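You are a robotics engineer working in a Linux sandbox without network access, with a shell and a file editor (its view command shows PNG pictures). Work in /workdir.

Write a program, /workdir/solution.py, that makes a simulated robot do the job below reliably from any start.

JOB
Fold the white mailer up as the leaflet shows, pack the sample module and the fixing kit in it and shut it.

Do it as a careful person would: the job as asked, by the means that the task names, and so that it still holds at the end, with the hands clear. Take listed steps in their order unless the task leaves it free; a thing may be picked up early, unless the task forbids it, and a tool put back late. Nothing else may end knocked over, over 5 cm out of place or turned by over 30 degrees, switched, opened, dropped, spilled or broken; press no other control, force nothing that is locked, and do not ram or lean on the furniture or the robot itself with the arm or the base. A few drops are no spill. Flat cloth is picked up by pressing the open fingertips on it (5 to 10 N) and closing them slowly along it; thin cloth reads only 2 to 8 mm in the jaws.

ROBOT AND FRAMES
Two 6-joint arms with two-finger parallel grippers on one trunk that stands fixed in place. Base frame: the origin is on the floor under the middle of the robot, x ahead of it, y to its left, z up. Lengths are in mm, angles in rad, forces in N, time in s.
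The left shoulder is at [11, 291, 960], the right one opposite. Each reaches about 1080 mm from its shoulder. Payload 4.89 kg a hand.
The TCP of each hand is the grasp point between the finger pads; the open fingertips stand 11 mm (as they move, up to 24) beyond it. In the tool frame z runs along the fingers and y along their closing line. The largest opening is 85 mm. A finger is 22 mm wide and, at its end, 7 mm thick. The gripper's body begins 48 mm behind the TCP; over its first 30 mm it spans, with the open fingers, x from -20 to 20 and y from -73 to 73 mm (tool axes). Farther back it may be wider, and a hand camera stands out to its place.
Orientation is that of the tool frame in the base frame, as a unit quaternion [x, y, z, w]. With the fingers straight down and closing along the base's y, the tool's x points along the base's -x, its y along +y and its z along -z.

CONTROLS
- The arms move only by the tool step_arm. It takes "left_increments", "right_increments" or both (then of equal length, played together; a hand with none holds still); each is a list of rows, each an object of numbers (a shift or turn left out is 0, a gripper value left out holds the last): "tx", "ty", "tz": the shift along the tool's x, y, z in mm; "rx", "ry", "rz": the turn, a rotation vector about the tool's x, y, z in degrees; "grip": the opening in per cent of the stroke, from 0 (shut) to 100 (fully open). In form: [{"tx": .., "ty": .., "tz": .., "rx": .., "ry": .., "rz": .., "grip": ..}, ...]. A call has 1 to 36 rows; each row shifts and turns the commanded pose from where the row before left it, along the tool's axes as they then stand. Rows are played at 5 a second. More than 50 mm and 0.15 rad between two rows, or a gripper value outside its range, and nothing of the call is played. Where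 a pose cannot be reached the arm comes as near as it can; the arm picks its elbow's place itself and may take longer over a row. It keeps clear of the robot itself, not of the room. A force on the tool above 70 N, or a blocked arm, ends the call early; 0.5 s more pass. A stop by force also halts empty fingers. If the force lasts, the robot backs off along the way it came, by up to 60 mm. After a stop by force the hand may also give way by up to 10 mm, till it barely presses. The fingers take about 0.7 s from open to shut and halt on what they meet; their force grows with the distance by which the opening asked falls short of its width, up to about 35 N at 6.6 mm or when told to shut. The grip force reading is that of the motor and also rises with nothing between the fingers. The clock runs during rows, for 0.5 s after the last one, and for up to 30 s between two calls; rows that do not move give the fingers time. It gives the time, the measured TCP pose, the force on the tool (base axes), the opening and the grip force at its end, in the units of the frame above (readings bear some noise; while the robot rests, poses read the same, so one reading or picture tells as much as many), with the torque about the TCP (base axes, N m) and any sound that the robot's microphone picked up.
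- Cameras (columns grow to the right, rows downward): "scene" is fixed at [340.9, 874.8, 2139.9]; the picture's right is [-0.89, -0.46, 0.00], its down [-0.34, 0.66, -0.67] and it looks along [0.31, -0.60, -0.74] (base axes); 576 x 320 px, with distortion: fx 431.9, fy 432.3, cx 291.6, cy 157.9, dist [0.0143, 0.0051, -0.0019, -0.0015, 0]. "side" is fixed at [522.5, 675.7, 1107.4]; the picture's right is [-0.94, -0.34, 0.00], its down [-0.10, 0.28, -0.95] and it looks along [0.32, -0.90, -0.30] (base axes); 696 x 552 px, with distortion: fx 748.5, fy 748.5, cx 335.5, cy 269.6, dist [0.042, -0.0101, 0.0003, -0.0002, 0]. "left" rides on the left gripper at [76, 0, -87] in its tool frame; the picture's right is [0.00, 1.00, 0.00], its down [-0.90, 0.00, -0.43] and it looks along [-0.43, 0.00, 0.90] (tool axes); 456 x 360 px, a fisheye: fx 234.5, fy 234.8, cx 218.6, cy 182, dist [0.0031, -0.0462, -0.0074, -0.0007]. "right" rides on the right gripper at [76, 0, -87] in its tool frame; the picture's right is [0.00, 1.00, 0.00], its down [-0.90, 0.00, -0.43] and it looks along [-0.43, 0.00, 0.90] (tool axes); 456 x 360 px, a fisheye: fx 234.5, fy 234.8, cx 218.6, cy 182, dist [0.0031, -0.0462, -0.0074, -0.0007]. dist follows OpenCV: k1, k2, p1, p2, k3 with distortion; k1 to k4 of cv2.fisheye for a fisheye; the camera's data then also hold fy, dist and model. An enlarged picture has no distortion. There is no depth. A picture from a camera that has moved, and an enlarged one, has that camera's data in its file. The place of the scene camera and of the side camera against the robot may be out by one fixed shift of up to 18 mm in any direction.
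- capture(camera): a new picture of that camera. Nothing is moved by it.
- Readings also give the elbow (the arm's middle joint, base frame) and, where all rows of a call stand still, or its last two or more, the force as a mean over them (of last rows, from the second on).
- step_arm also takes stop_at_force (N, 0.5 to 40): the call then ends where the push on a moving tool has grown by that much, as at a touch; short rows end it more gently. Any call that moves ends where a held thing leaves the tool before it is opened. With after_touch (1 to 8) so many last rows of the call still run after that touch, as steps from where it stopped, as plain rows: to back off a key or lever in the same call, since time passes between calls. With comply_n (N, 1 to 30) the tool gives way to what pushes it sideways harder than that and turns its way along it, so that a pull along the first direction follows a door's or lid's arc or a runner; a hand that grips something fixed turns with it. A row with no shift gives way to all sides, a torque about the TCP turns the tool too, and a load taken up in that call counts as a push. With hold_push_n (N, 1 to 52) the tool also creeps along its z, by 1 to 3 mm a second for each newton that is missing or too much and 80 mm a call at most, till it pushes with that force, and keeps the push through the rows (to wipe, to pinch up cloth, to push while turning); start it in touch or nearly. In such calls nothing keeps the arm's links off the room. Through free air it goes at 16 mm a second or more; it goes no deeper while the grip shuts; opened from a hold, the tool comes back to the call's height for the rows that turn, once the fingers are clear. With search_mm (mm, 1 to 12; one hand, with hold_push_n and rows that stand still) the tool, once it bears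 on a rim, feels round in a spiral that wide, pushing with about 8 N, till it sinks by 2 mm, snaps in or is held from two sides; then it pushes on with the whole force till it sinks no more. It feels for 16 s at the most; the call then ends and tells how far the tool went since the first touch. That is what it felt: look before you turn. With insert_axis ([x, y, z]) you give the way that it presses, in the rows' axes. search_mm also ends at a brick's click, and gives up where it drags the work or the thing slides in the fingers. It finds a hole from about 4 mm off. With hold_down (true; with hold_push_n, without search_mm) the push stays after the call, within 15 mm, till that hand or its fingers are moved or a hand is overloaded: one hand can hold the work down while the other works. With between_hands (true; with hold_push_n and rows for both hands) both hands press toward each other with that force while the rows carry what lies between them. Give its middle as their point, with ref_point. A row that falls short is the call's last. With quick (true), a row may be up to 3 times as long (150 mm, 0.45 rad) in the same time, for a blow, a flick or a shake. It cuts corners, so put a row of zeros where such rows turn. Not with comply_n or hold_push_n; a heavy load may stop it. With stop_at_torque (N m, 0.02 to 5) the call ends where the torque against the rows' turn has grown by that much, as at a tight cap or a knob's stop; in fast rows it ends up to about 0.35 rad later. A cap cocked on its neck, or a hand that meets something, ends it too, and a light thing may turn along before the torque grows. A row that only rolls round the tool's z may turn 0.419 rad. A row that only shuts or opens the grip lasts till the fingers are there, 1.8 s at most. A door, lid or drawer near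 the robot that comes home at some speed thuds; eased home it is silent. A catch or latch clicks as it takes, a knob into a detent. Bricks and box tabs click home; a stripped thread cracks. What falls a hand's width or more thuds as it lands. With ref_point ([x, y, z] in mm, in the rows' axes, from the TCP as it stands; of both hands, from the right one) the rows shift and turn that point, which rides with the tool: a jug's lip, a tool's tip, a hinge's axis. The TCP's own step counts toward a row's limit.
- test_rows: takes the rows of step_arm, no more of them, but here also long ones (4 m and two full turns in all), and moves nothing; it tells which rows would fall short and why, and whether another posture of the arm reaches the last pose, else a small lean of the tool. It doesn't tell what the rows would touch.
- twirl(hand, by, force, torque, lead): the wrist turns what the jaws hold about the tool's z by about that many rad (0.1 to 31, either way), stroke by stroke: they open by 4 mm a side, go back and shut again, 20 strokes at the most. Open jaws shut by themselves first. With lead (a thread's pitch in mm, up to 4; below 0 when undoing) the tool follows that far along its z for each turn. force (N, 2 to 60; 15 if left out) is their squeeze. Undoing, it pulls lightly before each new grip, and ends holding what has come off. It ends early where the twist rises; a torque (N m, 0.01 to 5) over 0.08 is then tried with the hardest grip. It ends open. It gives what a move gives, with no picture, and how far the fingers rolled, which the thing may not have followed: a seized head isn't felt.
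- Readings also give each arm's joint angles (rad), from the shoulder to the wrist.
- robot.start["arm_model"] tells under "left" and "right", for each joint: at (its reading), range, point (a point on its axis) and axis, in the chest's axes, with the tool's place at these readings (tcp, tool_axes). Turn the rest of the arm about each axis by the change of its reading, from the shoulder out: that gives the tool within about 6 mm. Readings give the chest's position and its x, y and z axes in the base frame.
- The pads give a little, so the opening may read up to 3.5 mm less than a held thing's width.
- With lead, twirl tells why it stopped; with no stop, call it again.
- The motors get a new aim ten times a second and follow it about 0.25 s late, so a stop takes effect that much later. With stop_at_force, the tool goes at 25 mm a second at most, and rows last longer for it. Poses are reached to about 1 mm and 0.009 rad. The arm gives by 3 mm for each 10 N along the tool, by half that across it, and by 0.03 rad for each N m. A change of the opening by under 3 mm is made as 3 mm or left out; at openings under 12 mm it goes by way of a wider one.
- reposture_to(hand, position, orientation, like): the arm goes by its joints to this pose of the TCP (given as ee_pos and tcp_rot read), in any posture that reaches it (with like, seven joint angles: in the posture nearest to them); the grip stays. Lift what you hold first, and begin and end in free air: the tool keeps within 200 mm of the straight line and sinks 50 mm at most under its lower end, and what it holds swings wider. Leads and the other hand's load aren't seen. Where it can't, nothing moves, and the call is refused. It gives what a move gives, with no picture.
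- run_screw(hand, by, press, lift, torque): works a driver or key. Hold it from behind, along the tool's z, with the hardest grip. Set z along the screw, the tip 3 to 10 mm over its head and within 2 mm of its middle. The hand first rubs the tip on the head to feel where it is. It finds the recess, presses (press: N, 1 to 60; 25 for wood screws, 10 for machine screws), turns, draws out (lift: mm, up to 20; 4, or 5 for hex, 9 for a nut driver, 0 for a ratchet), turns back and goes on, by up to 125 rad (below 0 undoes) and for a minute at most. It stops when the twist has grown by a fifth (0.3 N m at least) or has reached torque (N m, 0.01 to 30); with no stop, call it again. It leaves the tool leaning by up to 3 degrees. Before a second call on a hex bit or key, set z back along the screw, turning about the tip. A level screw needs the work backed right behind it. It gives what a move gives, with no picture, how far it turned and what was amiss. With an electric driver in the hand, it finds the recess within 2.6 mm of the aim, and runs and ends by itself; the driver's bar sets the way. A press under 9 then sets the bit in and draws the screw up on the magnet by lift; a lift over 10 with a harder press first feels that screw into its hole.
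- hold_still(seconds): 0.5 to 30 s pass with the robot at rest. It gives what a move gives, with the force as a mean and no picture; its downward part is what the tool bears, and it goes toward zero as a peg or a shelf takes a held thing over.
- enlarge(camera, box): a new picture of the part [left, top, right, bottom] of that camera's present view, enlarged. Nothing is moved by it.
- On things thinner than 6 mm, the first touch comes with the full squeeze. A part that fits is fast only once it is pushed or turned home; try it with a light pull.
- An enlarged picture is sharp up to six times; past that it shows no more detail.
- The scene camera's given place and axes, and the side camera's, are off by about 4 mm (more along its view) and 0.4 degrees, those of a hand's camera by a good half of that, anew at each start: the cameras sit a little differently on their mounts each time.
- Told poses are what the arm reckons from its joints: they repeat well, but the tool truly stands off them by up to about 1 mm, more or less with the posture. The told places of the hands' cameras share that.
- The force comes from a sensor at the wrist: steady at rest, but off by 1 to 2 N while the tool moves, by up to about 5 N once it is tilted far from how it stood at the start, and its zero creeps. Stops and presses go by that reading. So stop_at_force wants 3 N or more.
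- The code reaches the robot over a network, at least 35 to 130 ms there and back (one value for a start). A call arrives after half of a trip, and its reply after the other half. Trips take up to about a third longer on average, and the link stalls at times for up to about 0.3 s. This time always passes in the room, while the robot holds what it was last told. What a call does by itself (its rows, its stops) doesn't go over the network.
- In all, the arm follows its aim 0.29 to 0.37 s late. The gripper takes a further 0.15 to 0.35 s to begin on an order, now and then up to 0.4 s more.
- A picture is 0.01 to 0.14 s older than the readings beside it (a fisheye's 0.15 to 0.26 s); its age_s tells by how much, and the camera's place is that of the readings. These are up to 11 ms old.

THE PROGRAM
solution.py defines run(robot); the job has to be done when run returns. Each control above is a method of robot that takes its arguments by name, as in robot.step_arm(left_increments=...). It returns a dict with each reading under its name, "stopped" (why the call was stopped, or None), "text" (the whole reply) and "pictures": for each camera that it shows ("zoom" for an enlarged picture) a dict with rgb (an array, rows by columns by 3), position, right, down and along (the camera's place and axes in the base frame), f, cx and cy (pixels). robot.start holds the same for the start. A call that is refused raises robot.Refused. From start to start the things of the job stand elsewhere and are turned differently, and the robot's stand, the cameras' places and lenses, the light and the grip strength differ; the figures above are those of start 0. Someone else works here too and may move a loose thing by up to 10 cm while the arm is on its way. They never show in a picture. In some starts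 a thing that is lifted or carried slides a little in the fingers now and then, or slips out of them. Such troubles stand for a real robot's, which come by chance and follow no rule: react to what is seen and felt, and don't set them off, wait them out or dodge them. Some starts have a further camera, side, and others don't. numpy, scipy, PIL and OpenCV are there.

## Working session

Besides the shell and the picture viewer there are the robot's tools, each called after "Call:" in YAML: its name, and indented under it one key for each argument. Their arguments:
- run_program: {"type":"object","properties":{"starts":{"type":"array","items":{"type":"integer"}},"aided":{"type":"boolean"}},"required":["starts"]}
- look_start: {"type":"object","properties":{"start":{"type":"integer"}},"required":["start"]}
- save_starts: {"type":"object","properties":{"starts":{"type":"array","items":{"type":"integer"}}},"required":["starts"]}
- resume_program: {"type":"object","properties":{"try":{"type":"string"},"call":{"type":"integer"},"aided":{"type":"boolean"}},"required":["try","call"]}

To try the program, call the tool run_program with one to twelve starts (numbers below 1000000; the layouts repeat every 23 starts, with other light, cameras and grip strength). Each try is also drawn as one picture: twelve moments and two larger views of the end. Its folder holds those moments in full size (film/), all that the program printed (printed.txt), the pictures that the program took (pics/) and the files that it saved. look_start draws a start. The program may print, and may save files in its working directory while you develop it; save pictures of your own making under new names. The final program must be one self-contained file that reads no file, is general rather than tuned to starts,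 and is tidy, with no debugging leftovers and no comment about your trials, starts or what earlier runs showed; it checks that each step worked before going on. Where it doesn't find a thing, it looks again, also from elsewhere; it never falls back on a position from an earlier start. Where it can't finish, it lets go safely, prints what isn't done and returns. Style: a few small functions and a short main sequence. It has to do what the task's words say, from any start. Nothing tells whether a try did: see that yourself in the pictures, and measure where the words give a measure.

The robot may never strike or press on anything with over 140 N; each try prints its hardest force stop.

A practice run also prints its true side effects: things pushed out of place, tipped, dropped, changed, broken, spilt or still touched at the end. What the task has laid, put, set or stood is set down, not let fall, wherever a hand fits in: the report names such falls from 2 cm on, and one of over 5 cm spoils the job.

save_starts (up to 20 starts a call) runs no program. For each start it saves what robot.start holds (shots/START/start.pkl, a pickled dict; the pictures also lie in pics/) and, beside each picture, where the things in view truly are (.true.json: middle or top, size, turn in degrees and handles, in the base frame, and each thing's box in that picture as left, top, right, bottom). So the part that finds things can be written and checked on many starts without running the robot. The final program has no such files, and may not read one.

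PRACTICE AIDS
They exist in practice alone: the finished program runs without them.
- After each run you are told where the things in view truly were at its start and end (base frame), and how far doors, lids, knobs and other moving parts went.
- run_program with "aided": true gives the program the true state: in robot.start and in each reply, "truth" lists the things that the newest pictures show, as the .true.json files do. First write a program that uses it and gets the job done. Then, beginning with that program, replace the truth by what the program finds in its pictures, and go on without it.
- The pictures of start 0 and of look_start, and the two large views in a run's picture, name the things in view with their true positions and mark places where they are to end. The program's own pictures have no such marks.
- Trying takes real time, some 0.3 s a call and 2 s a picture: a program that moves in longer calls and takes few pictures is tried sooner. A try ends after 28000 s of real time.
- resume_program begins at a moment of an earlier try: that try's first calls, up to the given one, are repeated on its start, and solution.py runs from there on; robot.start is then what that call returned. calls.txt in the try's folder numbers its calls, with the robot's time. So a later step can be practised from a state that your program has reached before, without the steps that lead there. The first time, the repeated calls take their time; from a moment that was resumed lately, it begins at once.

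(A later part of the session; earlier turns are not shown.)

View /workdir/tmp/ends_074.png

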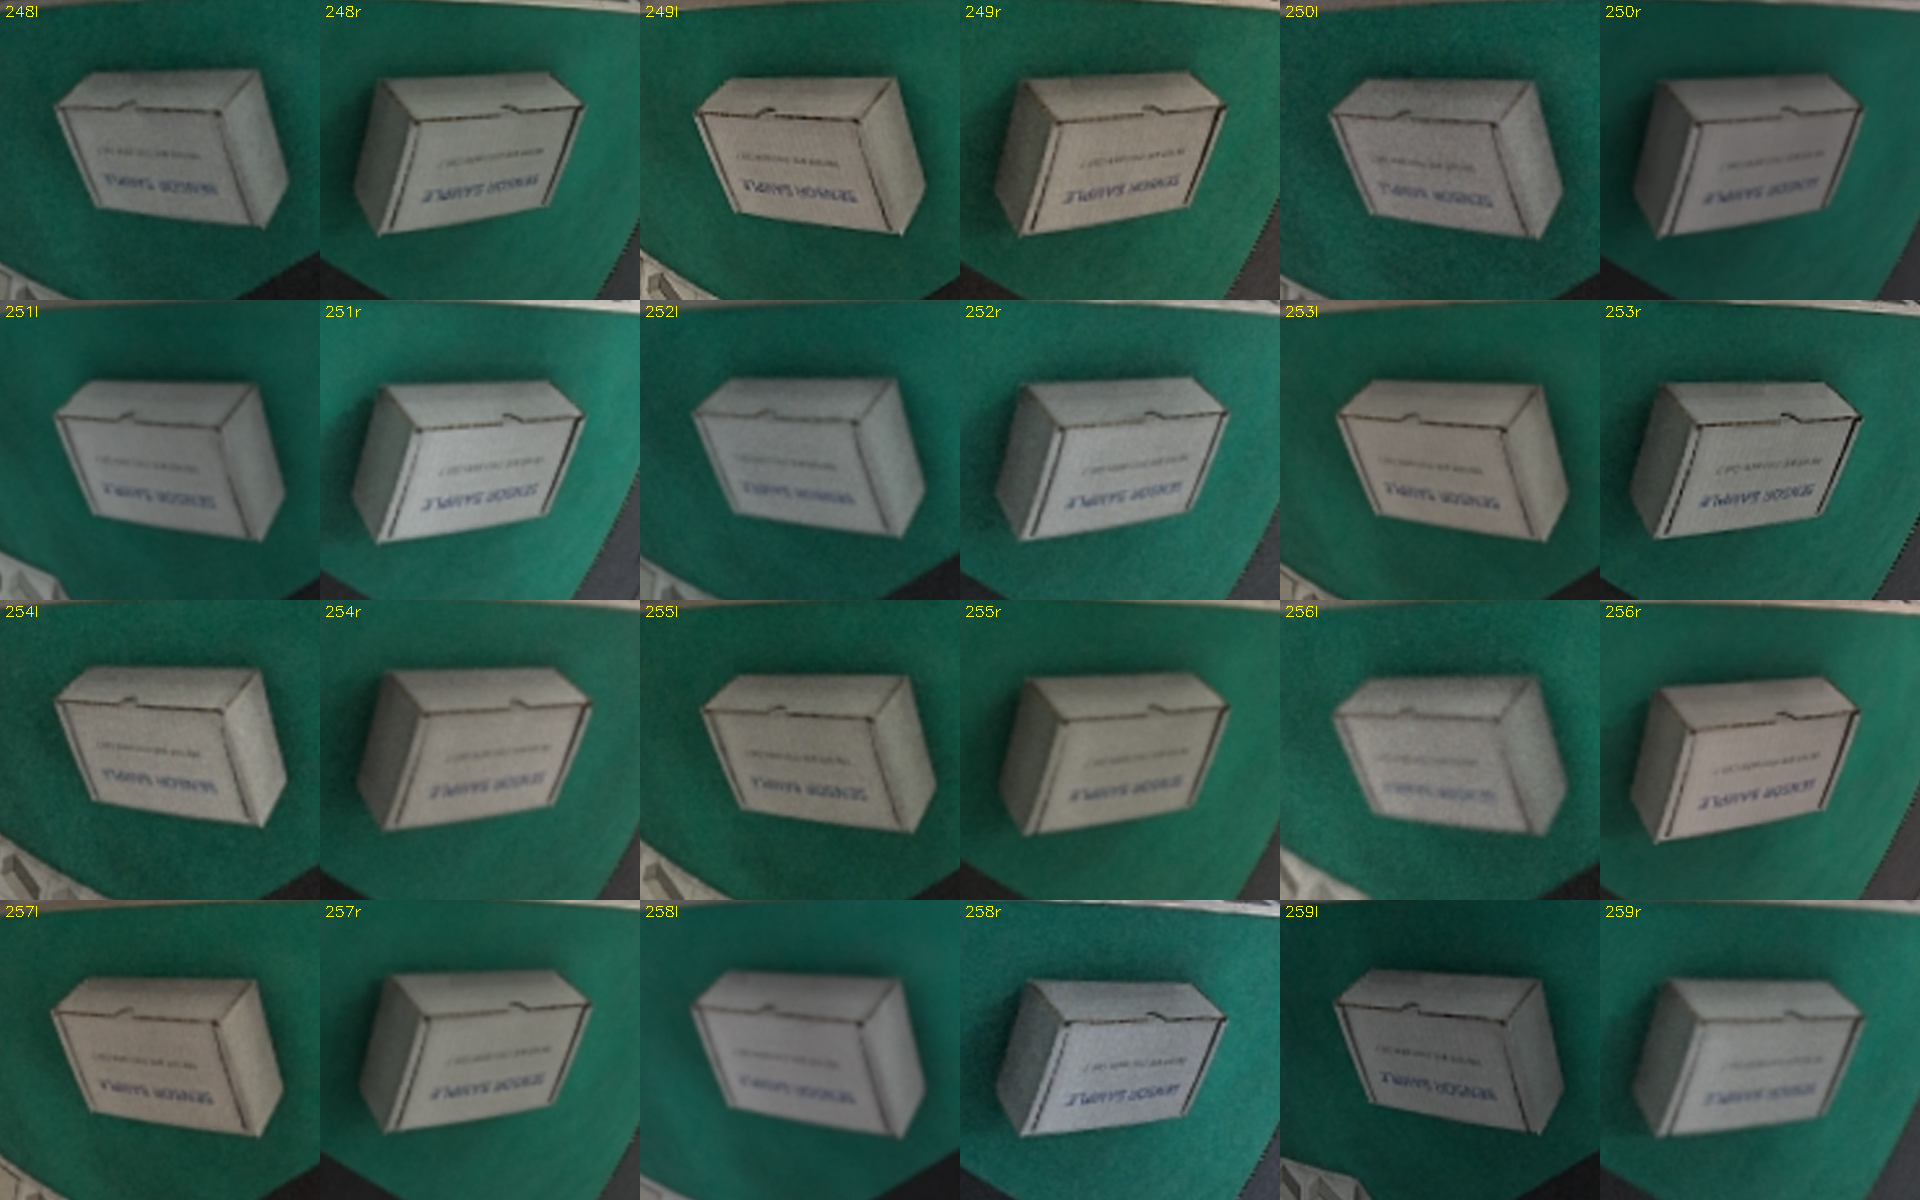

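```bash
cd /workdir && cp solution.py tmp/solution_074.py; tail -32 runs/074_start248/calls.txt | cut -c1-260; echo; grep -n "as was asked\|left the tool" runs/074_start256/calls.txt | cut -c1-220 | tail -12; echo; head -3 runs/074_start256/calls.txt | cut -c1-300
```

```text
412 701.5 s step_arm
413 702.5 s hold_still
414 702.5 s capture
415 702.6 s capture
416 706.2 s step_arm
417 707.2 s hold_still
418 707.3 s capture
419 708.2 s step_arm
420 711.3 s step_arm
421 712.9 s step_arm
422 713.7 s step_arm
423 715.2 s step_arm
424 719.2 s step_arm
425 720.3 s hold_still
426 720.3 s capture
427 720.4 s capture
428 723.9 s step_arm
429 725.0 s hold_still
430 725.0 s capture
431 725.9 s step_arm
432 728.5 s step_arm
433 730.4 s step_arm
434 731.2 s step_arm
435 732.9 s step_arm
436 735.6 s step_arm
437 742.2 s hold_still
438 743.6 s step_arm
439 747.5 s step_arm
440 751.0 s hold_still
441 752.1 s hold_still
442 752.1 s capture
443 752.2 s capture


1 2.9 s step_arm
2 3.9 s hold_still
3 4.0 s capture
```

Call:
run_program:
  starts: [260,261,262,263,264,265,266,267,268,269,270]

```text
start 260: the program ran to its end; ended at 686 s after 366 calls; force stops 0; side effects: none; picture: runs/075_start260/film.png
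truly, at the start (base frame, mm): white mailer middle [782.0, -325.0, 741.0], turned -90.0 degrees; sample module middle [734.0, 75.0, 752.0], turned -88.0 degrees; white mailer inside top [786.0, -325.0, 743.0], turned -90.0 degrees; fixing kit middle [775.0, -654.0, 749.0], turned -19.0 degrees; white mailer right front ear middle [697.0, -444.0, 741.0], turned to -0.0 degrees (shut 90.0, open 0.0); white mailer front wall middle [696.0, -325.0, 741.0], turned to 0.0 degrees (shut 90.0, open 0.0); white mailer right wall top middle [782.0, -492.0, 741.0], turned to 0.0 degrees (shut 90.0, open 0.0); white mailer right outer wall middle [782.0, -456.0, 741.0], turned to -0.0 degrees (shut 90.0, open 0.0); white mailer right inner wall middle [782.0, -527.0, 741.0], turned to 0.0 degrees (shut 90.0, open 0.0); white mailer left inner wall middle [782.0, -123.0, 741.0], turned to 0.0 degrees (shut 90.0, open 0.0); white mailer left front ear middle [697.0, -206.0, 741.0], turned to -0.0 degrees (shut 90.0, open 0.0); white mailer left wall top middle [782.0, -158.0, 741.0], turned to 0.0 degrees (shut 90.0, open 0.0)
truly, at the end (base frame, mm): white mailer middle [715.0, -59.0, 741.0], turned -90.0 degrees; sample module middle [708.0, -60.0, 755.0], turned -91.0 degrees; white mailer inside top [719.0, -59.0, 743.0], turned -90.0 degrees; fixing kit middle [710.0, -57.0, 776.0], turned 90.0 degrees; white mailer left wall top middle [715.0, 36.0, 806.0], turned to 91.2 degrees (shut 90.0, open 0.0); white mailer right wall top middle [715.0, -154.0, 806.0], turned to 92.2 degrees (shut 90.0, open 0.0); white mailer left front ear middle [684.0, 36.0, 773.0], turned to 89.5 degrees (shut 90.0, open 0.0); white mailer right front ear middle [684.0, -154.0, 773.0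], turned to 89.5 degrees (shut 90.0, open 0.0); white mailer left outer wall middle [715.0, 39.0, 774.0], turned to 89.6 degrees (shut 90.0, open 0.0); white mailer left lid wing middle [716.0, 28.0, 781.0], turned to 89.1 degrees (shut 90.0, open 0.0); white mailer right outer wall middle [715.0, -158.0, 774.0], turned to 89.6 degrees (shut 90.0, open 0.0); white mailer left inner wall middle [715.0, 32.0, 774.0], turned to 88.2 degrees (shut 90.0, open 0.0); white mailer right lid wing middle [716.0, -147.0, 781.0], turned to 89.1 degrees (shut 90.0, open 0.0); white mailer right inner wall middle [715.0, -150.0, 774.0], turned to 87.1 degrees (shut 90.0, open 0.0); white mailer left back ear middle [744.0, 36.0, 772.0], turned to 89.5 degrees (shut 90.0, open 0.0); white mailer right back ear middle [744.0, -154.0, 772.0], turned to 89.5 degrees (shut 90.0, open 0.0)
truly, parts that move: white mailer right front ear turns from 90 (shut) to 0 (open) degrees: -0 at the start, -18.6 to 169.3 on the way, 89.5 at the end; white mailer front wall turns from 90 (shut) to 0 (open) degrees: 0 at the start, 0 to 143.3 on the way, 89.3 at the end; white mailer right wall top turns from 90 (shut) to 0 (open) degrees: 0 at the start, 0 to 99.4 on the way, 92.2 at the end; white mailer right outer wall turns from 90 (shut) to 0 (open) degrees: -0 at the start, -2.2 to 92.7 on the way, 89.6 at the end; white mailer right inner wall turns from 90 (shut) to 0 (open) degrees: 0 at the start, 0 to 109.7 on the way, 87.1 at the end; white mailer left inner wall turns from 90 (shut) to 0 (open) degrees: 0 at the start, 0 to 109.5 on the way, 88.2 at the end; white mailer left front ear turns from 90 (shut) to 0 (open) degrees: -0 at the start, -18.6 to 169.2 on the way, 89.5 at the end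; white mailer left wall top turns from 90 (shut) to 0 (open) degrees: 0 at the start, 0 to 99.3 on the way, 91.2 at the end
The mailer is folded, packed and shut.

start 261: the program ran to its end; ended at 717 s after 393 calls; force stops 0; side effects: none; picture: runs/075_start261/film.png
truly, at the start (base frame, mm): white mailer middle [734.0, -214.0, 741.0], turned -124.0 degrees; sample module middle [892.0, 115.0, 752.0], turned 141.0 degrees; white mailer inside top [738.0, -216.0, 743.0], turned -124.0 degrees; fixing kit middle [784.0, -621.0, 749.0], turned 123.0 degrees; white mailer left front ear middle [729.0, -68.0, 741.0], turned to -0.0 degrees (shut 90.0, open 0.0); white mailer front wall middle [663.0, -166.0, 741.0], turned to 0.0 degrees (shut 90.0, open 0.0); white mailer left outer wall middle [807.0, -105.0, 741.0], turned to -0.0 degrees (shut 90.0, open 0.0); white mailer right front ear middle [598.0, -265.0, 741.0], turned to -0.0 degrees (shut 90.0, open 0.0); white mailer left wall top middle [827.0, -75.0, 741.0], turned to 0.0 degrees (shut 90.0, open 0.0); white mailer left inner wall middle [846.0, -45.0, 741.0], turned to 0.0 degrees (shut 90.0, open 0.0)
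truly, at the end (base frame, mm): white mailer middle [722.0, -60.0, 741.0], turned -90.0 degrees; sample module middle [717.0, -57.0, 755.0], turned 91.0 degrees; white mailer inside top [726.0, -60.0, 743.0], turned -90.0 degrees; fixing kit middle [721.0, -59.0, 776.0], turned -90.0 degrees; white mailer left wall top middle [722.0, 36.0, 807.0], turned to 89.8 degrees (shut 90.0, open 0.0); white mailer right wall top middle [723.0, -155.0, 806.0], turned to 92.5 degrees (shut 90.0, open 0.0); white mailer left front ear middle [691.0, 35.0, 773.0], turned to 89.5 degrees (shut 90.0, open 0.0); white mailer right front ear middle [692.0, -155.0, 773.0], turned to 89.5 degrees (shut 90.0, open 0.0); white mailer left outer wall middle [722.0, 39.0, 774.0], turned to 89.6 degrees (shut 90.0, open 0.0); white mailer right outer wall middle [723.0, -158.0, 774.0], turned to 89.6 degrees (shut 90.0, open 0.0); white mailer left lid wing middle [723.0, 28.0, 780.0], turned to 89.1 degrees (shut 90.0, open 0.0); white mailer right lid wing middle [724.0, -147.0, 780.0], turned to 89.1 degrees (shut 90.0, open 0.0); white mailer left inner wall middle [722.0, 32.0, 775.0], turned to 89.6 degrees (shut 90.0, open 0.0); white mailer right inner wall middle [723.0, -151.0, 774.0], turned to 86.9 degrees (shut 90.0, open 0.0); white mailer left back ear middle [751.0, 36.0, 772.0], turned to 89.5 degrees (shut 90.0, open 0.0); white mailer right back ear middle [752.0, -155.0, 772.0], turned to 89.5 degrees (shut 90.0, open 0.0)
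truly, parts that move: white mailer left front ear turns from 90 (shut) to 0 (open) degrees: -0 at the start, -24.9 to 169.8 on the way, 89.5 at the end; white mailer front wall turns from 90 (shut) to 0 (open) degrees: 0 at the start, 0 to 145.6 on the way, 89.2 at the end; white mailer left outer wall turns from 90 (shut) to 0 (open) degrees: -0 at the start, -0 to 93.3 on the way, 89.6 at the end; white mailer right front ear turns from 90 (shut) to 0 (open) degrees: -0 at the start, -24.9 to 167.8 on the way, 89.5 at the end; white mailer left wall top turns from 90 (shut) to 0 (open) degrees: 0 at the start, 0 to 99.3 on the way, 89.8 at the end; white mailer left inner wall turns from 90 (shut) to 0 (open) degrees: 0 at the start, 0 to 109.5 on the way, 89.6 at the end; white mailer right outer wall turns from 90 (shut) to 0 (open) degrees: -0 at the start, -2.2 to 93 on the way, 89.6 at the end; white mailer right wall top turns from 90 (shut) to 0 (open) degrees: 0 at the start, 0 to 97.5 on the way, 92.5 at the end
The mailer is folded, packed and shut.

start 262: the program ran to its end; ended at 702 s after 401 calls; force stops 0; side effects: none; picture: runs/075_start262/film.png
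truly, at the start (base frame, mm): white mailer middle [734.0, -257.0, 741.0], turned -104.0 degrees; sample module middle [763.0, 150.0, 752.0], turned -73.0 degrees; white mailer inside top [738.0, -258.0, 743.0], turned -104.0 degrees; fixing kit middle [880.0, -575.0, 749.0], turned -149.0 degrees; white mailer right inner wall middle [686.0, -454.0, 741.0], turned to 0.0 degrees (shut 90.0, open 0.0); white mailer right wall top middle [694.0, -420.0, 741.0], turned to 0.0 degrees (shut 90.0, open 0.0); white mailer left front ear middle [679.0, -122.0, 741.0], turned to -0.0 degrees (shut 90.0, open 0.0); white mailer right front ear middle [623.0, -353.0, 741.0], turned to -0.0 degrees (shut 90.0, open 0.0); white mailer right outer wall middle [703.0, -385.0, 741.0], turned to -0.0 degrees (shut 90.0, open 0.0); white mailer left inner wall middle [782.0, -61.0, 741.0], turned to 0.0 degrees (shut 90.0, open 0.0); white mailer left wall top middle [774.0, -95.0, 741.0], turned to 0.0 degrees (shut 90.0, open 0.0); white mailer left outer wall middle [765.0, -130.0, 741.0], turned to -0.0 degrees (shut 90.0, open 0.0); white mailer right back ear middle [788.0, -393.0, 741.0], turned to 0.0 degrees (shut 90.0, open 0.0); white mailer front wall middle [650.0, -237.0, 741.0], turned to 0.0 degrees (shut 90.0, open 0.0); white mailer right lid wing middle [874.0, -406.0, 741.0], turned to 0.0 degrees (shut 90.0, open 0.0); white mailer left back ear middle [845.0, -162.0, 741.0], turned to 0.0 degrees (shut 90.0, open 0.0)
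truly, at the end (base frame, mm): white mailer middle [716.0, -56.0, 741.0], turned -90.0 degrees; sample module middle [714.0, -60.0, 755.0], turned -90.0 degrees; white mailer inside top [720.0, -56.0, 743.0], turned -90.0 degrees; fixing kit middle [718.0, -57.0, 776.0], turned -90.0 degrees; white mailer left wall top middle [716.0, 39.0, 806.0], turned to 92.6 degrees (shut 90.0, open 0.0); white mailer right wall top middle [717.0, -151.0, 807.0], turned to 89.2 degrees (shut 90.0, open 0.0); white mailer left front ear middle [685.0, 39.0, 773.0], turned to 89.5 degrees (shut 90.0, open 0.0); white mailer right front ear middle [686.0, -152.0, 773.0], turned to 89.5 degrees (shut 90.0, open 0.0); white mailer left outer wall middle [716.0, 42.0, 774.0], turned to 89.6 degrees (shut 90.0, open 0.0); white mailer left lid wing middle [717.0, 31.0, 780.0], turned to 89.1 degrees (shut 90.0, open 0.0); white mailer left inner wall middle [716.0, 35.0, 774.0], turned to 86.8 degrees (shut 90.0, open 0.0); white mailer right outer wall middle [717.0, -155.0, 774.0], turned to 89.6 degrees (shut 90.0, open 0.0); white mailer right lid wing middle [718.0, -144.0, 780.0], turned to 89.1 degrees (shut 90.0, open 0.0); white mailer right inner wall middle [717.0, -148.0, 775.0], turned to 90.2 degrees (shut 90.0, open 0.0); white mailer left back ear middle [745.0, 39.0, 772.0], turned to 89.5 degrees (shut 90.0, open 0.0); white mailer right back ear middle [746.0, -151.0, 772.0], turned to 89.5 degrees (shut 90.0, open 0.0)
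truly, parts that move: white mailer right inner wall turns from 90 (shut) to 0 (open) degrees: 0 at the start, 0 to 110 on the way, 90.2 at the end; white mailer right wall top turns from 90 (shut) to 0 (open) degrees: 0 at the start, 0 to 99.3 on the way, 89.2 at the end; white mailer left front ear turns from 90 (shut) to 0 (open) degrees: -0 at the start, -23.6 to 170.3 on the way, 89.5 at the end; white mailer right front ear turns from 90 (shut) to 0 (open) degrees: -0 at the start, -23.6 to 167.8 on the way, 89.5 at the end; white mailer right outer wall turns from 90 (shut) to 0 (open) degrees: -0 at the start, -2.1 to 91.5 on the way, 89.6 at the end; white mailer left inner wall turns from 90 (shut) to 0 (open) degrees: 0 at the start, 0 to 99.7 on the way, 86.8 at the end; white mailer left wall top turns from 90 (shut) to 0 (open) degrees: 0 at the start, 0 to 99.4 on the way, 92.6 at the end; white mailer left outer wall turns from 90 (shut) to 0 (open) degrees: -0 at the start, -0 to 92.8 on the way, 89.6 at the end
The mailer is folded, packed and shut.

start 263: the program ran to its end; ended at 699 s after 387 calls; force stops 0; side effects: none; picture: runs/075_start263/film.png
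truly, at the start (base frame, mm): white mailer middle [789.0, -267.0, 741.0], turned -159.0 degrees; sample module middle [710.0, 47.0, 752.0], turned -87.0 degrees; white mailer inside top [791.0, -271.0, 743.0], turned -159.0 degrees; fixing kit middle [733.0, -574.0, 749.0], turned -141.0 degrees; white mailer right inner wall middle [601.0, -340.0, 741.0], turned to -0.0 degrees (shut 90.0, open 0.0); white mailer front wall middle [758.0, -187.0, 741.0], turned to 0.0 degrees (shut 90.0, open 0.0); white mailer right wall top middle [633.0, -327.0, 741.0], turned to -0.0 degrees (shut 90.0, open 0.0); white mailer right front ear middle [648.0, -231.0, 741.0], turned to -0.0 degrees (shut 90.0, open 0.0); white mailer right back ear middle [709.0, -389.0, 741.0], turned to 0.0 degrees (shut 90.0, open 0.0); white mailer right lid wing middle [747.0, -467.0, 741.0], turned to 0.0 degrees (shut 90.0, open 0.0); white mailer right outer wall middle [667.0, -315.0, 741.0], turned to -0.0 degrees (shut 90.0, open 0.0); white mailer left front ear middle [869.0, -145.0, 741.0], turned to -0.0 degrees (shut 90.0, open 0.0)
truly, at the end (base frame, mm): white mailer middle [712.0, -55.0, 741.0], turned -94.0 degrees; sample module middle [706.0, -59.0, 755.0], turned -94.0 degrees; white mailer inside top [716.0, -56.0, 743.0], turned -94.0 degrees; fixing kit middle [711.0, -55.0, 776.0], turned -94.0 degrees; white mailer right wall top middle [706.0, -150.0, 807.0], turned to 90.0 degrees (shut 90.0, open 0.0); white mailer left wall top middle [718.0, 40.0, 806.0], turned to 92.5 degrees (shut 90.0, open 0.0); white mailer left front ear middle [687.0, 41.0, 773.0], turned to 89.5 degrees (shut 90.0, open 0.0); white mailer right front ear middle [675.0, -148.0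, 773.0], turned to 89.5 degrees (shut 90.0, open 0.0); white mailer right outer wall middle [705.0, -154.0, 774.0], turned to 89.6 degrees (shut 90.0, open 0.0); white mailer left outer wall middle [718.0, 43.0, 774.0], turned to 89.6 degrees (shut 90.0, open 0.0); white mailer right lid wing middle [707.0, -143.0, 781.0], turned to 89.1 degrees (shut 90.0, open 0.0); white mailer left lid wing middle [719.0, 32.0, 781.0], turned to 89.1 degrees (shut 90.0, open 0.0); white mailer right inner wall middle [706.0, -147.0, 775.0], turned to 89.4 degrees (shut 90.0, open 0.0); white mailer left inner wall middle [718.0, 36.0, 774.0], turned to 86.8 degrees (shut 90.0, open 0.0); white mailer right back ear middle [735.0, -152.0, 772.0], turned to 89.5 degrees (shut 90.0, open 0.0); white mailer left back ear middle [747.0, 38.0, 772.0], turned to 89.5 degrees (shut 90.0, open 0.0)
truly, parts that move: white mailer right inner wall turns from 90 (shut) to 0 (open) degrees: -0 at the start, -0 to 109.5 on the way, 89.4 at the end; white mailer front wall turns from 90 (shut) to 0 (open) degrees: 0 at the start, 0 to 144.4 on the way, 89.2 at the end; white mailer right wall top turns from 90 (shut) to 0 (open) degrees: -0 at the start, -0 to 99.5 on the way, 90 at the end; white mailer right front ear turns from 90 (shut) to 0 (open) degrees: -0 at the start, -21.8 to 164.3 on the way, 89.5 at the end; white mailer right back ear turns from 90 (shut) to 0 (open) degrees: 0 at the start, -72.8 to 172 on the way, 89.5 at the end; white mailer right lid wing turns from 90 (shut) to 0 (open) degrees: 0 at the start, -0.3 to 161.3 on the way, 89.1 at the end; white mailer right outer wall turns from 90 (shut) to 0 (open) degrees: -0 at the start, -0.8 to 92.9 on the way, 89.6 at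 the end; white mailer left front ear turns from 90 (shut) to 0 (open) degrees: -0 at the start, -21.8 to 172 on the way, 89.5 at the end
The mailer is folded, packed and shut.

start 264: the program ran to its end; ended at 711 s after 370 calls; force stops 0; side effects: none; picture: runs/075_start264/film.png
truly, at the start (base frame, mm): white mailer middle [763.0, -333.0, 741.0], turned -98.0 degrees; sample module middle [753.0, 108.0, 752.0], turned 148.0 degrees; white mailer inside top [767.0, -333.0, 743.0], turned -98.0 degrees; fixing kit middle [752.0, -655.0, 749.0], turned 143.0 degrees; white mailer left inner wall middle [790.0, -132.0, 741.0], turned to 0.0 degrees (shut 90.0, open 0.0); white mailer left front ear middle [694.0, -203.0, 741.0], turned to -0.0 degrees (shut 90.0, open 0.0); white mailer left wall top middle [785.0, -167.0, 741.0], turned to 0.0 degrees (shut 90.0, open 0.0); white mailer left outer wall middle [780.0, -203.0, 741.0], turned to -0.0 degrees (shut 90.0, open 0.0); white mailer left back ear middle [863.0, -226.0, 741.0], turned to 0.0 degrees (shut 90.0, open 0.0); white mailer front wall middle [677.0, -321.0, 741.0], turned to 0.0 degrees (shut 90.0, open 0.0)
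truly, at the end (base frame, mm): white mailer middle [723.0, -60.0, 741.0], turned -89.0 degrees; sample module middle [714.0, -64.0, 755.0], turned 90.0 degrees; white mailer inside top [727.0, -60.0, 743.0], turned -89.0 degrees; fixing kit middle [721.0, -57.0, 776.0], turned -89.0 degrees; white mailer left wall top middle [721.0, 36.0, 807.0], turned to 89.3 degrees (shut 90.0, open 0.0); white mailer right wall top middle [724.0, -155.0, 807.0], turned to 90.2 degrees (shut 90.0, open 0.0); white mailer left front ear middle [691.0, 35.0, 773.0], turned to 89.5 degrees (shut 90.0, open 0.0); white mailer right front ear middle [693.0, -155.0, 773.0], turned to 89.5 degrees (shut 90.0, open 0.0); white mailer left outer wall middle [721.0, 39.0, 774.0], turned to 89.6 degrees (shut 90.0, open 0.0); white mailer left lid wing middle [722.0, 28.0, 782.0], turned to 89.0 degrees (shut 90.0, open 0.0); white mailer right outer wall middle [724.0, -158.0, 774.0], turned to 89.6 degrees (shut 90.0, open 0.0); white mailer left inner wall middle [721.0, 32.0, 775.0], turned to 90.1 degrees (shut 90.0, open 0.0); white mailer right lid wing middle [724.0, -147.0, 782.0], turned to 89.0 degrees (shut 90.0, open 0.0); white mailer right inner wall middle [724.0, -151.0, 775.0], turned to 89.2 degrees (shut 90.0, open 0.0); white mailer left back ear middle [751.0, 36.0, 772.0], turned to 89.5 degrees (shut 90.0, open 0.0); white mailer right back ear middle [753.0, -154.0, 772.0], turned to 89.5 degrees (shut 90.0, open 0.0)
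truly, parts that move: white mailer left inner wall turns from 90 (shut) to 0 (open) degrees: 0 at the start, -0.1 to 109.8 on the way, 90.1 at the end; white mailer left front ear turns from 90 (shut) to 0 (open) degrees: -0 at the start, -17.1 to 167 on the way, 89.5 at the end; white mailer left wall top turns from 90 (shut) to 0 (open) degrees: 0 at the start, 0 to 99.4 on the way, 89.3 at the end; white mailer left outer wall turns from 90 (shut) to 0 (open) degrees: -0 at the start, -0.4 to 93.2 on the way, 89.6 at the end; white mailer left back ear turns from 90 (shut) to 0 (open) degrees: 0 at the start, -71.8 to 169 on the way, 89.5 at the end; white mailer front wall turns from 90 (shut) to 0 (open) degrees: 0 at the start, 0 to 142.7 on the way, 89.2 at the end; white mailer right front ear turns from 90 (shut) to 0 (open) degrees: -0 at the start, -17.1 to 167.5 on the way, 89.5 at the end; white mailer right outer wall turns from 90 (shut) to 0 (open) degrees: -0 at the start, -0 to 92.6 on the way, 89.6 at the end
The mailer is folded, packed and shut.

start 265: the program ran to its end; ended at 730 s after 417 calls; force stops 0; side effects: none; picture: runs/075_start265/film.png
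truly, at the start (base frame, mm): white mailer middle [757.0, -203.0, 741.0], turned -129.0 degrees; sample module middle [770.0, 97.0, 752.0], turned 112.0 degrees; white mailer inside top [760.0, -205.0, 743.0], turned -129.0 degrees; fixing kit middle [811.0, -511.0, 749.0], turned 19.0 degrees; white mailer right inner wall middle [629.0, -359.0, 741.0], turned to 0.0 degrees (shut 90.0, open 0.0); white mailer left front ear middle [766.0, -57.0, 741.0], turned to -0.0 degrees (shut 90.0, open 0.0); white mailer right wall top middle [651.0, -332.0, 741.0], turned to 0.0 degrees (shut 90.0, open 0.0); white mailer front wall middle [690.0, -148.0, 741.0], turned to 0.0 degrees (shut 90.0, open 0.0); white mailer right front ear middle [616.0, -241.0, 741.0], turned to -0.0 degrees (shut 90.0, open 0.0); white mailer right outer wall middle [674.0, -304.0, 741.0], turned to -0.0 degrees (shut 90.0, open 0.0); white mailer left outer wall middle [839.0, -101.0, 741.0], turned to -0.0 degrees (shut 90.0, open 0.0); white mailer left wall top middle [862.0, -73.0, 741.0], turned to 0.0 degrees (shut 90.0, open 0.0); white mailer left inner wall middle [884.0, -46.0, 741.0], turned to 0.0 degrees (shut 90.0, open 0.0); white mailer right back ear middle [748.0, -349.0, 741.0], turned to 0.0 degrees (shut 90.0, open 0.0); white mailer right lid wing middle [820.0, -397.0, 741.0], turned to 0.0 degrees (shut 90.0, open 0.0)
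truly, at the end (base frame, mm): white mailer middle [724.0, -57.0, 741.0], turned -91.0 degrees; sample module middle [720.0, -54.0, 755.0], turned 89.0 degrees; white mailer inside top [728.0, -57.0, 743.0], turned -91.0 degrees; fixing kit middle [724.0, -54.0, 776.0], turned 90.0 degrees; white mailer left wall top middle [724.0, 39.0, 806.0], turned to 92.6 degrees (shut 90.0, open 0.0); white mailer right wall top middle [723.0, -152.0, 807.0], turned to 89.8 degrees (shut 90.0, open 0.0); white mailer left front ear middle [694.0, 39.0, 773.0], turned to 89.5 degrees (shut 90.0, open 0.0); white mailer right front ear middle [692.0, -151.0, 773.0], turned to 89.5 degrees (shut 90.0, open 0.0); white mailer left outer wall middle [725.0, 42.0, 774.0], turned to 89.6 degrees (shut 90.0, open 0.0); white mailer left lid wing middle [725.0, 31.0, 781.0], turned to 89.1 degrees (shut 90.0, open 0.0); white mailer right outer wall middle [723.0, -155.0, 774.0], turned to 89.6 degrees (shut 90.0, open 0.0); white mailer left inner wall middle [724.0, 35.0, 774.0], turned to 86.8 degrees (shut 90.0, open 0.0); white mailer right lid wing middle [724.0, -144.0, 781.0], turned to 89.1 degrees (shut 90.0, open 0.0); white mailer right inner wall middle [723.0, -148.0, 775.0], turned to 89.5 degrees (shut 90.0, open 0.0); white mailer left back ear middle [754.0, 38.0, 772.0], turned to 89.5 degrees (shut 90.0, open 0.0); white mailer right back ear middle [752.0, -152.0, 772.0], turned to 89.5 degrees (shut 90.0, open 0.0)
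truly, parts that move: white mailer right inner wall turns from 90 (shut) to 0 (open) degrees: 0 at the start, 0 to 109.5 on the way, 89.5 at the end; white mailer left front ear turns from 90 (shut) to 0 (open) degrees: -0 at the start, -19.4 to 168.7 on the way, 89.5 at the end; white mailer right wall top turns from 90 (shut) to 0 (open) degrees: 0 at the start, 0 to 99.5 on the way, 89.8 at the end; white mailer front wall turns from 90 (shut) to 0 (open) degrees: 0 at the start, 0 to 143.6 on the way, 89.3 at the end; white mailer right front ear turns from 90 (shut) to 0 (open) degrees: -0 at the start, -19.4 to 167.5 on the way, 89.5 at the end; white mailer right outer wall turns from 90 (shut) to 0 (open) degrees: -0 at the start, -2.1 to 91.7 on the way, 89.6 at the end; white mailer left outer wall turns from 90 (shut) to 0 (open) degrees: -0 at the start, -0 to 93 on the way, 89.6 at the end; white mailer left wall top turns from 90 (shut) to 0 (open) degrees: 0 at the start, 0 to 99.5 on the way, 92.6 at the end
Trouble with putting the sample module aside: the fingers came down on the sample module
Trouble with raising the right wall: the fingers did not get under the side wall
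The mailer is folded, packed and shut.

start 266: the program ran to its end; ended at 674 s after 377 calls; force stops 0; side effects: none; picture: runs/075_start266/film.png
truly, at the start (base frame, mm): white mailer middle [779.0, -307.0, 741.0], turned -9.0 degrees; sample module middle [716.0, 165.0, 752.0], turned 96.0 degrees; white mailer inside top [780.0, -303.0, 743.0], turned -9.0 degrees; fixing kit middle [717.0, -532.0, 749.0], turned -8.0 degrees; white mailer left front ear middle [649.0, -373.0, 741.0], turned to -0.0 degrees (shut 90.0, open 0.0); white mailer left lid wing middle [696.0, -120.0, 741.0], turned to 0.0 degrees (shut 90.0, open 0.0); white mailer front wall middle [766.0, -392.0, 741.0], turned to 0.0 degrees (shut 90.0, open 0.0); white mailer left wall top middle [614.0, -281.0, 741.0], turned to -0.0 degrees (shut 90.0, open 0.0); white mailer left inner wall middle [580.0, -275.0, 741.0], turned to -0.0 degrees (shut 90.0, open 0.0); white mailer left outer wall middle [650.0, -287.0, 741.0], turned to -0.0 degrees (shut 90.0, open 0.0); white mailer tuck flap middle [819.0, -58.0, 741.0], turned to -0.0 degrees (shut 90.0, open 0.0); white mailer left back ear middle [675.0, -204.0, 741.0], turned to 0.0 degrees (shut 90.0, open 0.0); white mailer lid middle [806.0, -138.0, 741.0], turned to -0.0 degrees (shut 90.0, open 0.0)
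truly, at the end (base frame, mm): white mailer middle [716.0, -61.0, 741.0], turned -88.0 degrees; sample module middle [712.0, -62.0, 755.0], turned 92.0 degrees; white mailer inside top [720.0, -61.0, 743.0], turned -88.0 degrees; fixing kit middle [716.0, -55.0, 776.0], turned 92.0 degrees; white mailer left wall top middle [713.0, 34.0, 806.0], turned to 90.6 degrees (shut 90.0, open 0.0); white mailer right wall top middle [719.0, -156.0, 806.0], turned to 92.9 degrees (shut 90.0, open 0.0); white mailer right front ear middle [689.0, -157.0, 773.0], turned to 89.5 degrees (shut 90.0, open 0.0); white mailer left front ear middle [683.0, 33.0, 773.0], turned to 89.5 degrees (shut 90.0, open 0.0); white mailer left outer wall middle [713.0, 38.0, 774.0], turned to 89.6 degrees (shut 90.0, open 0.0); white mailer right outer wall middle [719.0, -159.0, 774.0], turned to 89.6 degrees (shut 90.0, open 0.0); white mailer right lid wing middle [720.0, -148.0, 780.0], turned to 89.1 degrees (shut 90.0, open 0.0); white mailer left lid wing middle [715.0, 27.0, 780.0], turned to 89.1 degrees (shut 90.0, open 0.0); white mailer right inner wall middle [719.0, -152.0, 774.0], turned to 86.5 degrees (shut 90.0, open 0.0); white mailer left inner wall middle [713.0, 31.0, 774.0], turned to 88.7 degrees (shut 90.0, open 0.0); white mailer left back ear middle [743.0, 35.0, 772.0], turned to 89.5 degrees (shut 90.0, open 0.0); white mailer right back ear middle [749.0, -155.0, 772.0], turned to 89.5 degrees (shut 90.0, open 0.0)
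truly, parts that move: white mailer left front ear turns from 90 (shut) to 0 (open) degrees: -0 at the start, -17.6 to 164 on the way, 89.5 at the end; white mailer left lid wing turns from 90 (shut) to 0 (open) degrees: 0 at the start, 0 to 159.1 on the way, 89.1 at the end; white mailer front wall turns from 90 (shut) to 0 (open) degrees: 0 at the start, 0 to 142.9 on the way, 89.3 at the end; white mailer left wall top turns from 90 (shut) to 0 (open) degrees: -0 at the start, -0 to 99.5 on the way, 90.6 at the end; white mailer left inner wall turns from 90 (shut) to 0 (open) degrees: -0 at the start, -0 to 107.6 on the way, 88.7 at the end; white mailer left outer wall turns from 90 (shut) to 0 (open) degrees: -0 at the start, -0 to 92.6 on the way, 89.6 at the end; white mailer tuck flap turns from 90 (shut) to 0 (open) degrees: -0 at the start, -1.6 to 128.1 on the way, 88.4 at the end; white mailer left back ear turns from 90 (shut) to 0 (open) degrees: 0 at the start, -68.4 to 168.3 on the way, 89.5 at the end
The mailer is folded, packed and shut.

start 267: the program ran to its end; ended at 746 s after 403 calls; force stops 0; side effects: none; picture: runs/075_start267/film.png
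truly, at the start (base frame, mm): white mailer middle [703.0, -163.0, 741.0], turned -90.0 degrees; sample module middle [874.0, 105.0, 752.0], turned 149.0 degrees; white mailer inside top [707.0, -163.0, 743.0], turned -90.0 degrees; fixing kit middle [879.0, -492.0, 749.0], turned 165.0 degrees; white mailer right front ear middle [618.0, -281.0, 741.0], turned to -0.0 degrees (shut 90.0, open 0.0); white mailer right inner wall middle [703.0, -365.0, 741.0], turned to 0.0 degrees (shut 90.0, open 0.0); white mailer right wall top middle [703.0, -329.0, 741.0], turned to 0.0 degrees (shut 90.0, open 0.0); white mailer right outer wall middle [703.0, -294.0, 741.0], turned to -0.0 degrees (shut 90.0, open 0.0); white mailer front wall middle [616.0, -163.0, 741.0], turned to -0.0 degrees (shut 90.0, open 0.0); white mailer right back ear middle [788.0, -281.0, 741.0], turned to 0.0 degrees (shut 90.0, open 0.0)
truly, at the end (base frame, mm): white mailer middle [722.0, -60.0, 741.0], turned -90.0 degrees; sample module middle [718.0, -60.0, 755.0], turned 88.0 degrees; white mailer inside top [726.0, -60.0, 743.0], turned -90.0 degrees; fixing kit middle [722.0, -60.0, 776.0], turned -90.0 degrees; white mailer right wall top middle [723.0, -155.0, 806.0], turned to 92.4 degrees (shut 90.0, open 0.0); white mailer left wall top middle [722.0, 35.0, 807.0], turned to 88.3 degrees (shut 90.0, open 0.0); white mailer right front ear middle [692.0, -155.0, 773.0], turned to 89.5 degrees (shut 90.0, open 0.0); white mailer left front ear middle [691.0, 35.0, 773.0], turned to 89.5 degrees (shut 90.0, open 0.0); white mailer right outer wall middle [723.0, -159.0, 774.0], turned to 89.6 degrees (shut 90.0, open 0.0); white mailer left outer wall middle [722.0, 38.0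, 774.0], turned to 89.6 degrees (shut 90.0, open 0.0); white mailer right lid wing middle [724.0, -148.0, 780.0], turned to 89.1 degrees (shut 90.0, open 0.0); white mailer right inner wall middle [723.0, -152.0, 774.0], turned to 87.0 degrees (shut 90.0, open 0.0); white mailer left lid wing middle [723.0, 27.0, 780.0], turned to 89.1 degrees (shut 90.0, open 0.0); white mailer left inner wall middle [722.0, 31.0, 775.0], turned to 91.0 degrees (shut 90.0, open 0.0); white mailer right back ear middle [752.0, -155.0, 772.0], turned to 89.5 degrees (shut 90.0, open 0.0); white mailer left back ear middle [751.0, 35.0, 772.0], turned to 89.5 degrees (shut 90.0, open 0.0)
truly, parts that move: white mailer right front ear turns from 90 (shut) to 0 (open) degrees: -0 at the start, -23.2 to 166 on the way, 89.5 at the end; white mailer right inner wall turns from 90 (shut) to 0 (open) degrees: 0 at the start, 0 to 110.1 on the way, 87 at the end; white mailer right wall top turns from 90 (shut) to 0 (open) degrees: 0 at the start, 0 to 99.5 on the way, 92.4 at the end; white mailer right outer wall turns from 90 (shut) to 0 (open) degrees: -0 at the start, -2.1 to 92.8 on the way, 89.6 at the end; white mailer front wall turns from 90 (shut) to 0 (open) degrees: -0 at the start, -0 to 145 on the way, 89.2 at the end; white mailer right back ear turns from 90 (shut) to 0 (open) degrees: 0 at the start, -75 to 172 on the way, 89.5 at the end; white mailer left inner wall turns from 90 (shut) to 0 (open) degrees: 0 at the start, 0 to 110.2 on the way, 91 at the end; white mailer left front ear turns from 90 (shut) to 0 (open) degrees: -0 at the start, -23.2 to 171.9 on the way, 89.5 at the end
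The mailer is folded, packed and shut.

start 268: the program ran to its end; ended at 778 s after 429 calls; force stops 0; side effects: none; picture: runs/075_start268/film.png
truly, at the start (base frame, mm): white mailer middle [694.0, -191.0, 741.0], turned -94.0 degrees; sample module middle [867.0, 91.0, 752.0], turned -136.0 degrees; white mailer inside top [698.0, -191.0, 743.0], turned -94.0 degrees; fixing kit middle [787.0, -460.0, 749.0], turned 34.0 degrees; white mailer left front ear middle [617.0, -67.0, 741.0], turned to -0.0 degrees (shut 90.0, open 0.0); white mailer left inner wall middle [708.0, 11.0, 741.0], turned to 0.0 degrees (shut 90.0, open 0.0); white mailer left wall top middle [706.0, -25.0, 741.0], turned to 0.0 degrees (shut 90.0, open 0.0); white mailer left outer wall middle [703.0, -60.0, 741.0], turned to -0.0 degrees (shut 90.0, open 0.0); white mailer front wall middle [608.0, -185.0, 741.0], turned to -0.0 degrees (shut 90.0, open 0.0); white mailer left back ear middle [787.0, -78.0, 741.0], turned to 0.0 degrees (shut 90.0, open 0.0)
truly, at the end (base frame, mm): white mailer middle [717.0, -62.0, 741.0], turned -89.0 degrees; sample module middle [715.0, -64.0, 755.0], turned 91.0 degrees; white mailer inside top [721.0, -62.0, 743.0], turned -89.0 degrees; fixing kit middle [717.0, -64.0, 776.0], turned 91.0 degrees; white mailer left wall top middle [715.0, 34.0, 807.0], turned to 88.5 degrees (shut 90.0, open 0.0); white mailer right wall top middle [718.0, -157.0, 806.0], turned to 93.0 degrees (shut 90.0, open 0.0); white mailer right front ear middle [688.0, -157.0, 773.0], turned to 89.5 degrees (shut 90.0, open 0.0); white mailer left front ear middle [685.0, 33.0, 773.0], turned to 89.5 degrees (shut 90.0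, open 0.0); white mailer left outer wall middle [715.0, 37.0, 774.0], turned to 89.6 degrees (shut 90.0, open 0.0); white mailer right outer wall middle [718.0, -160.0, 774.0], turned to 89.6 degrees (shut 90.0, open 0.0); white mailer right lid wing middle [719.0, -149.0, 782.0], turned to 89.0 degrees (shut 90.0, open 0.0); white mailer left lid wing middle [716.0, 26.0, 782.0], turned to 89.0 degrees (shut 90.0, open 0.0); white mailer left inner wall middle [716.0, 30.0, 775.0], turned to 90.8 degrees (shut 90.0, open 0.0); white mailer right inner wall middle [718.0, -153.0, 774.0], turned to 86.3 degrees (shut 90.0, open 0.0); white mailer left back ear middle [745.0, 34.0, 772.0], turned to 89.5 degrees (shut 90.0, open 0.0); white mailer right back ear middle [748.0, -156.0, 772.0], turned to 89.5 degrees (shut 90.0, open 0.0)
truly, parts that move: white mailer left front ear turns from 90 (shut) to 0 (open) degrees: -0 at the start, -24.4 to 170.5 on the way, 89.5 at the end; white mailer left inner wall turns from 90 (shut) to 0 (open) degrees: 0 at the start, 0 to 110.1 on the way, 90.8 at the end; white mailer left wall top turns from 90 (shut) to 0 (open) degrees: 0 at the start, 0 to 99.5 on the way, 88.5 at the end; white mailer left outer wall turns from 90 (shut) to 0 (open) degrees: -0 at the start, -0.1 to 92.9 on the way, 89.6 at the end; white mailer front wall turns from 90 (shut) to 0 (open) degrees: -0 at the start, -0 to 145.4 on the way, 89.3 at the end; white mailer left back ear turns from 90 (shut) to 0 (open) degrees: 0 at the start, -73.5 to 165.1 on the way, 89.5 at the end; white mailer right front ear turns from 90 (shut) to 0 (open) degrees: -0 at the start, -24.4 to 167.3 on the way, 89.5 at the end; white mailer right outer wall turns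 from 90 (shut) to 0 (open) degrees: -0 at the start, -2.2 to 93.4 on the way, 89.6 at the end
Trouble with packing the fixing kit: stopped in row 10 (right hand): the held thing left the tool; the commanded pose is now the measured one
The mailer is folded, packed and shut.

start 269: the program ran to its end; ended at 693 s after 385 calls; force stops 0; side effects: none; picture: runs/075_start269/film.png
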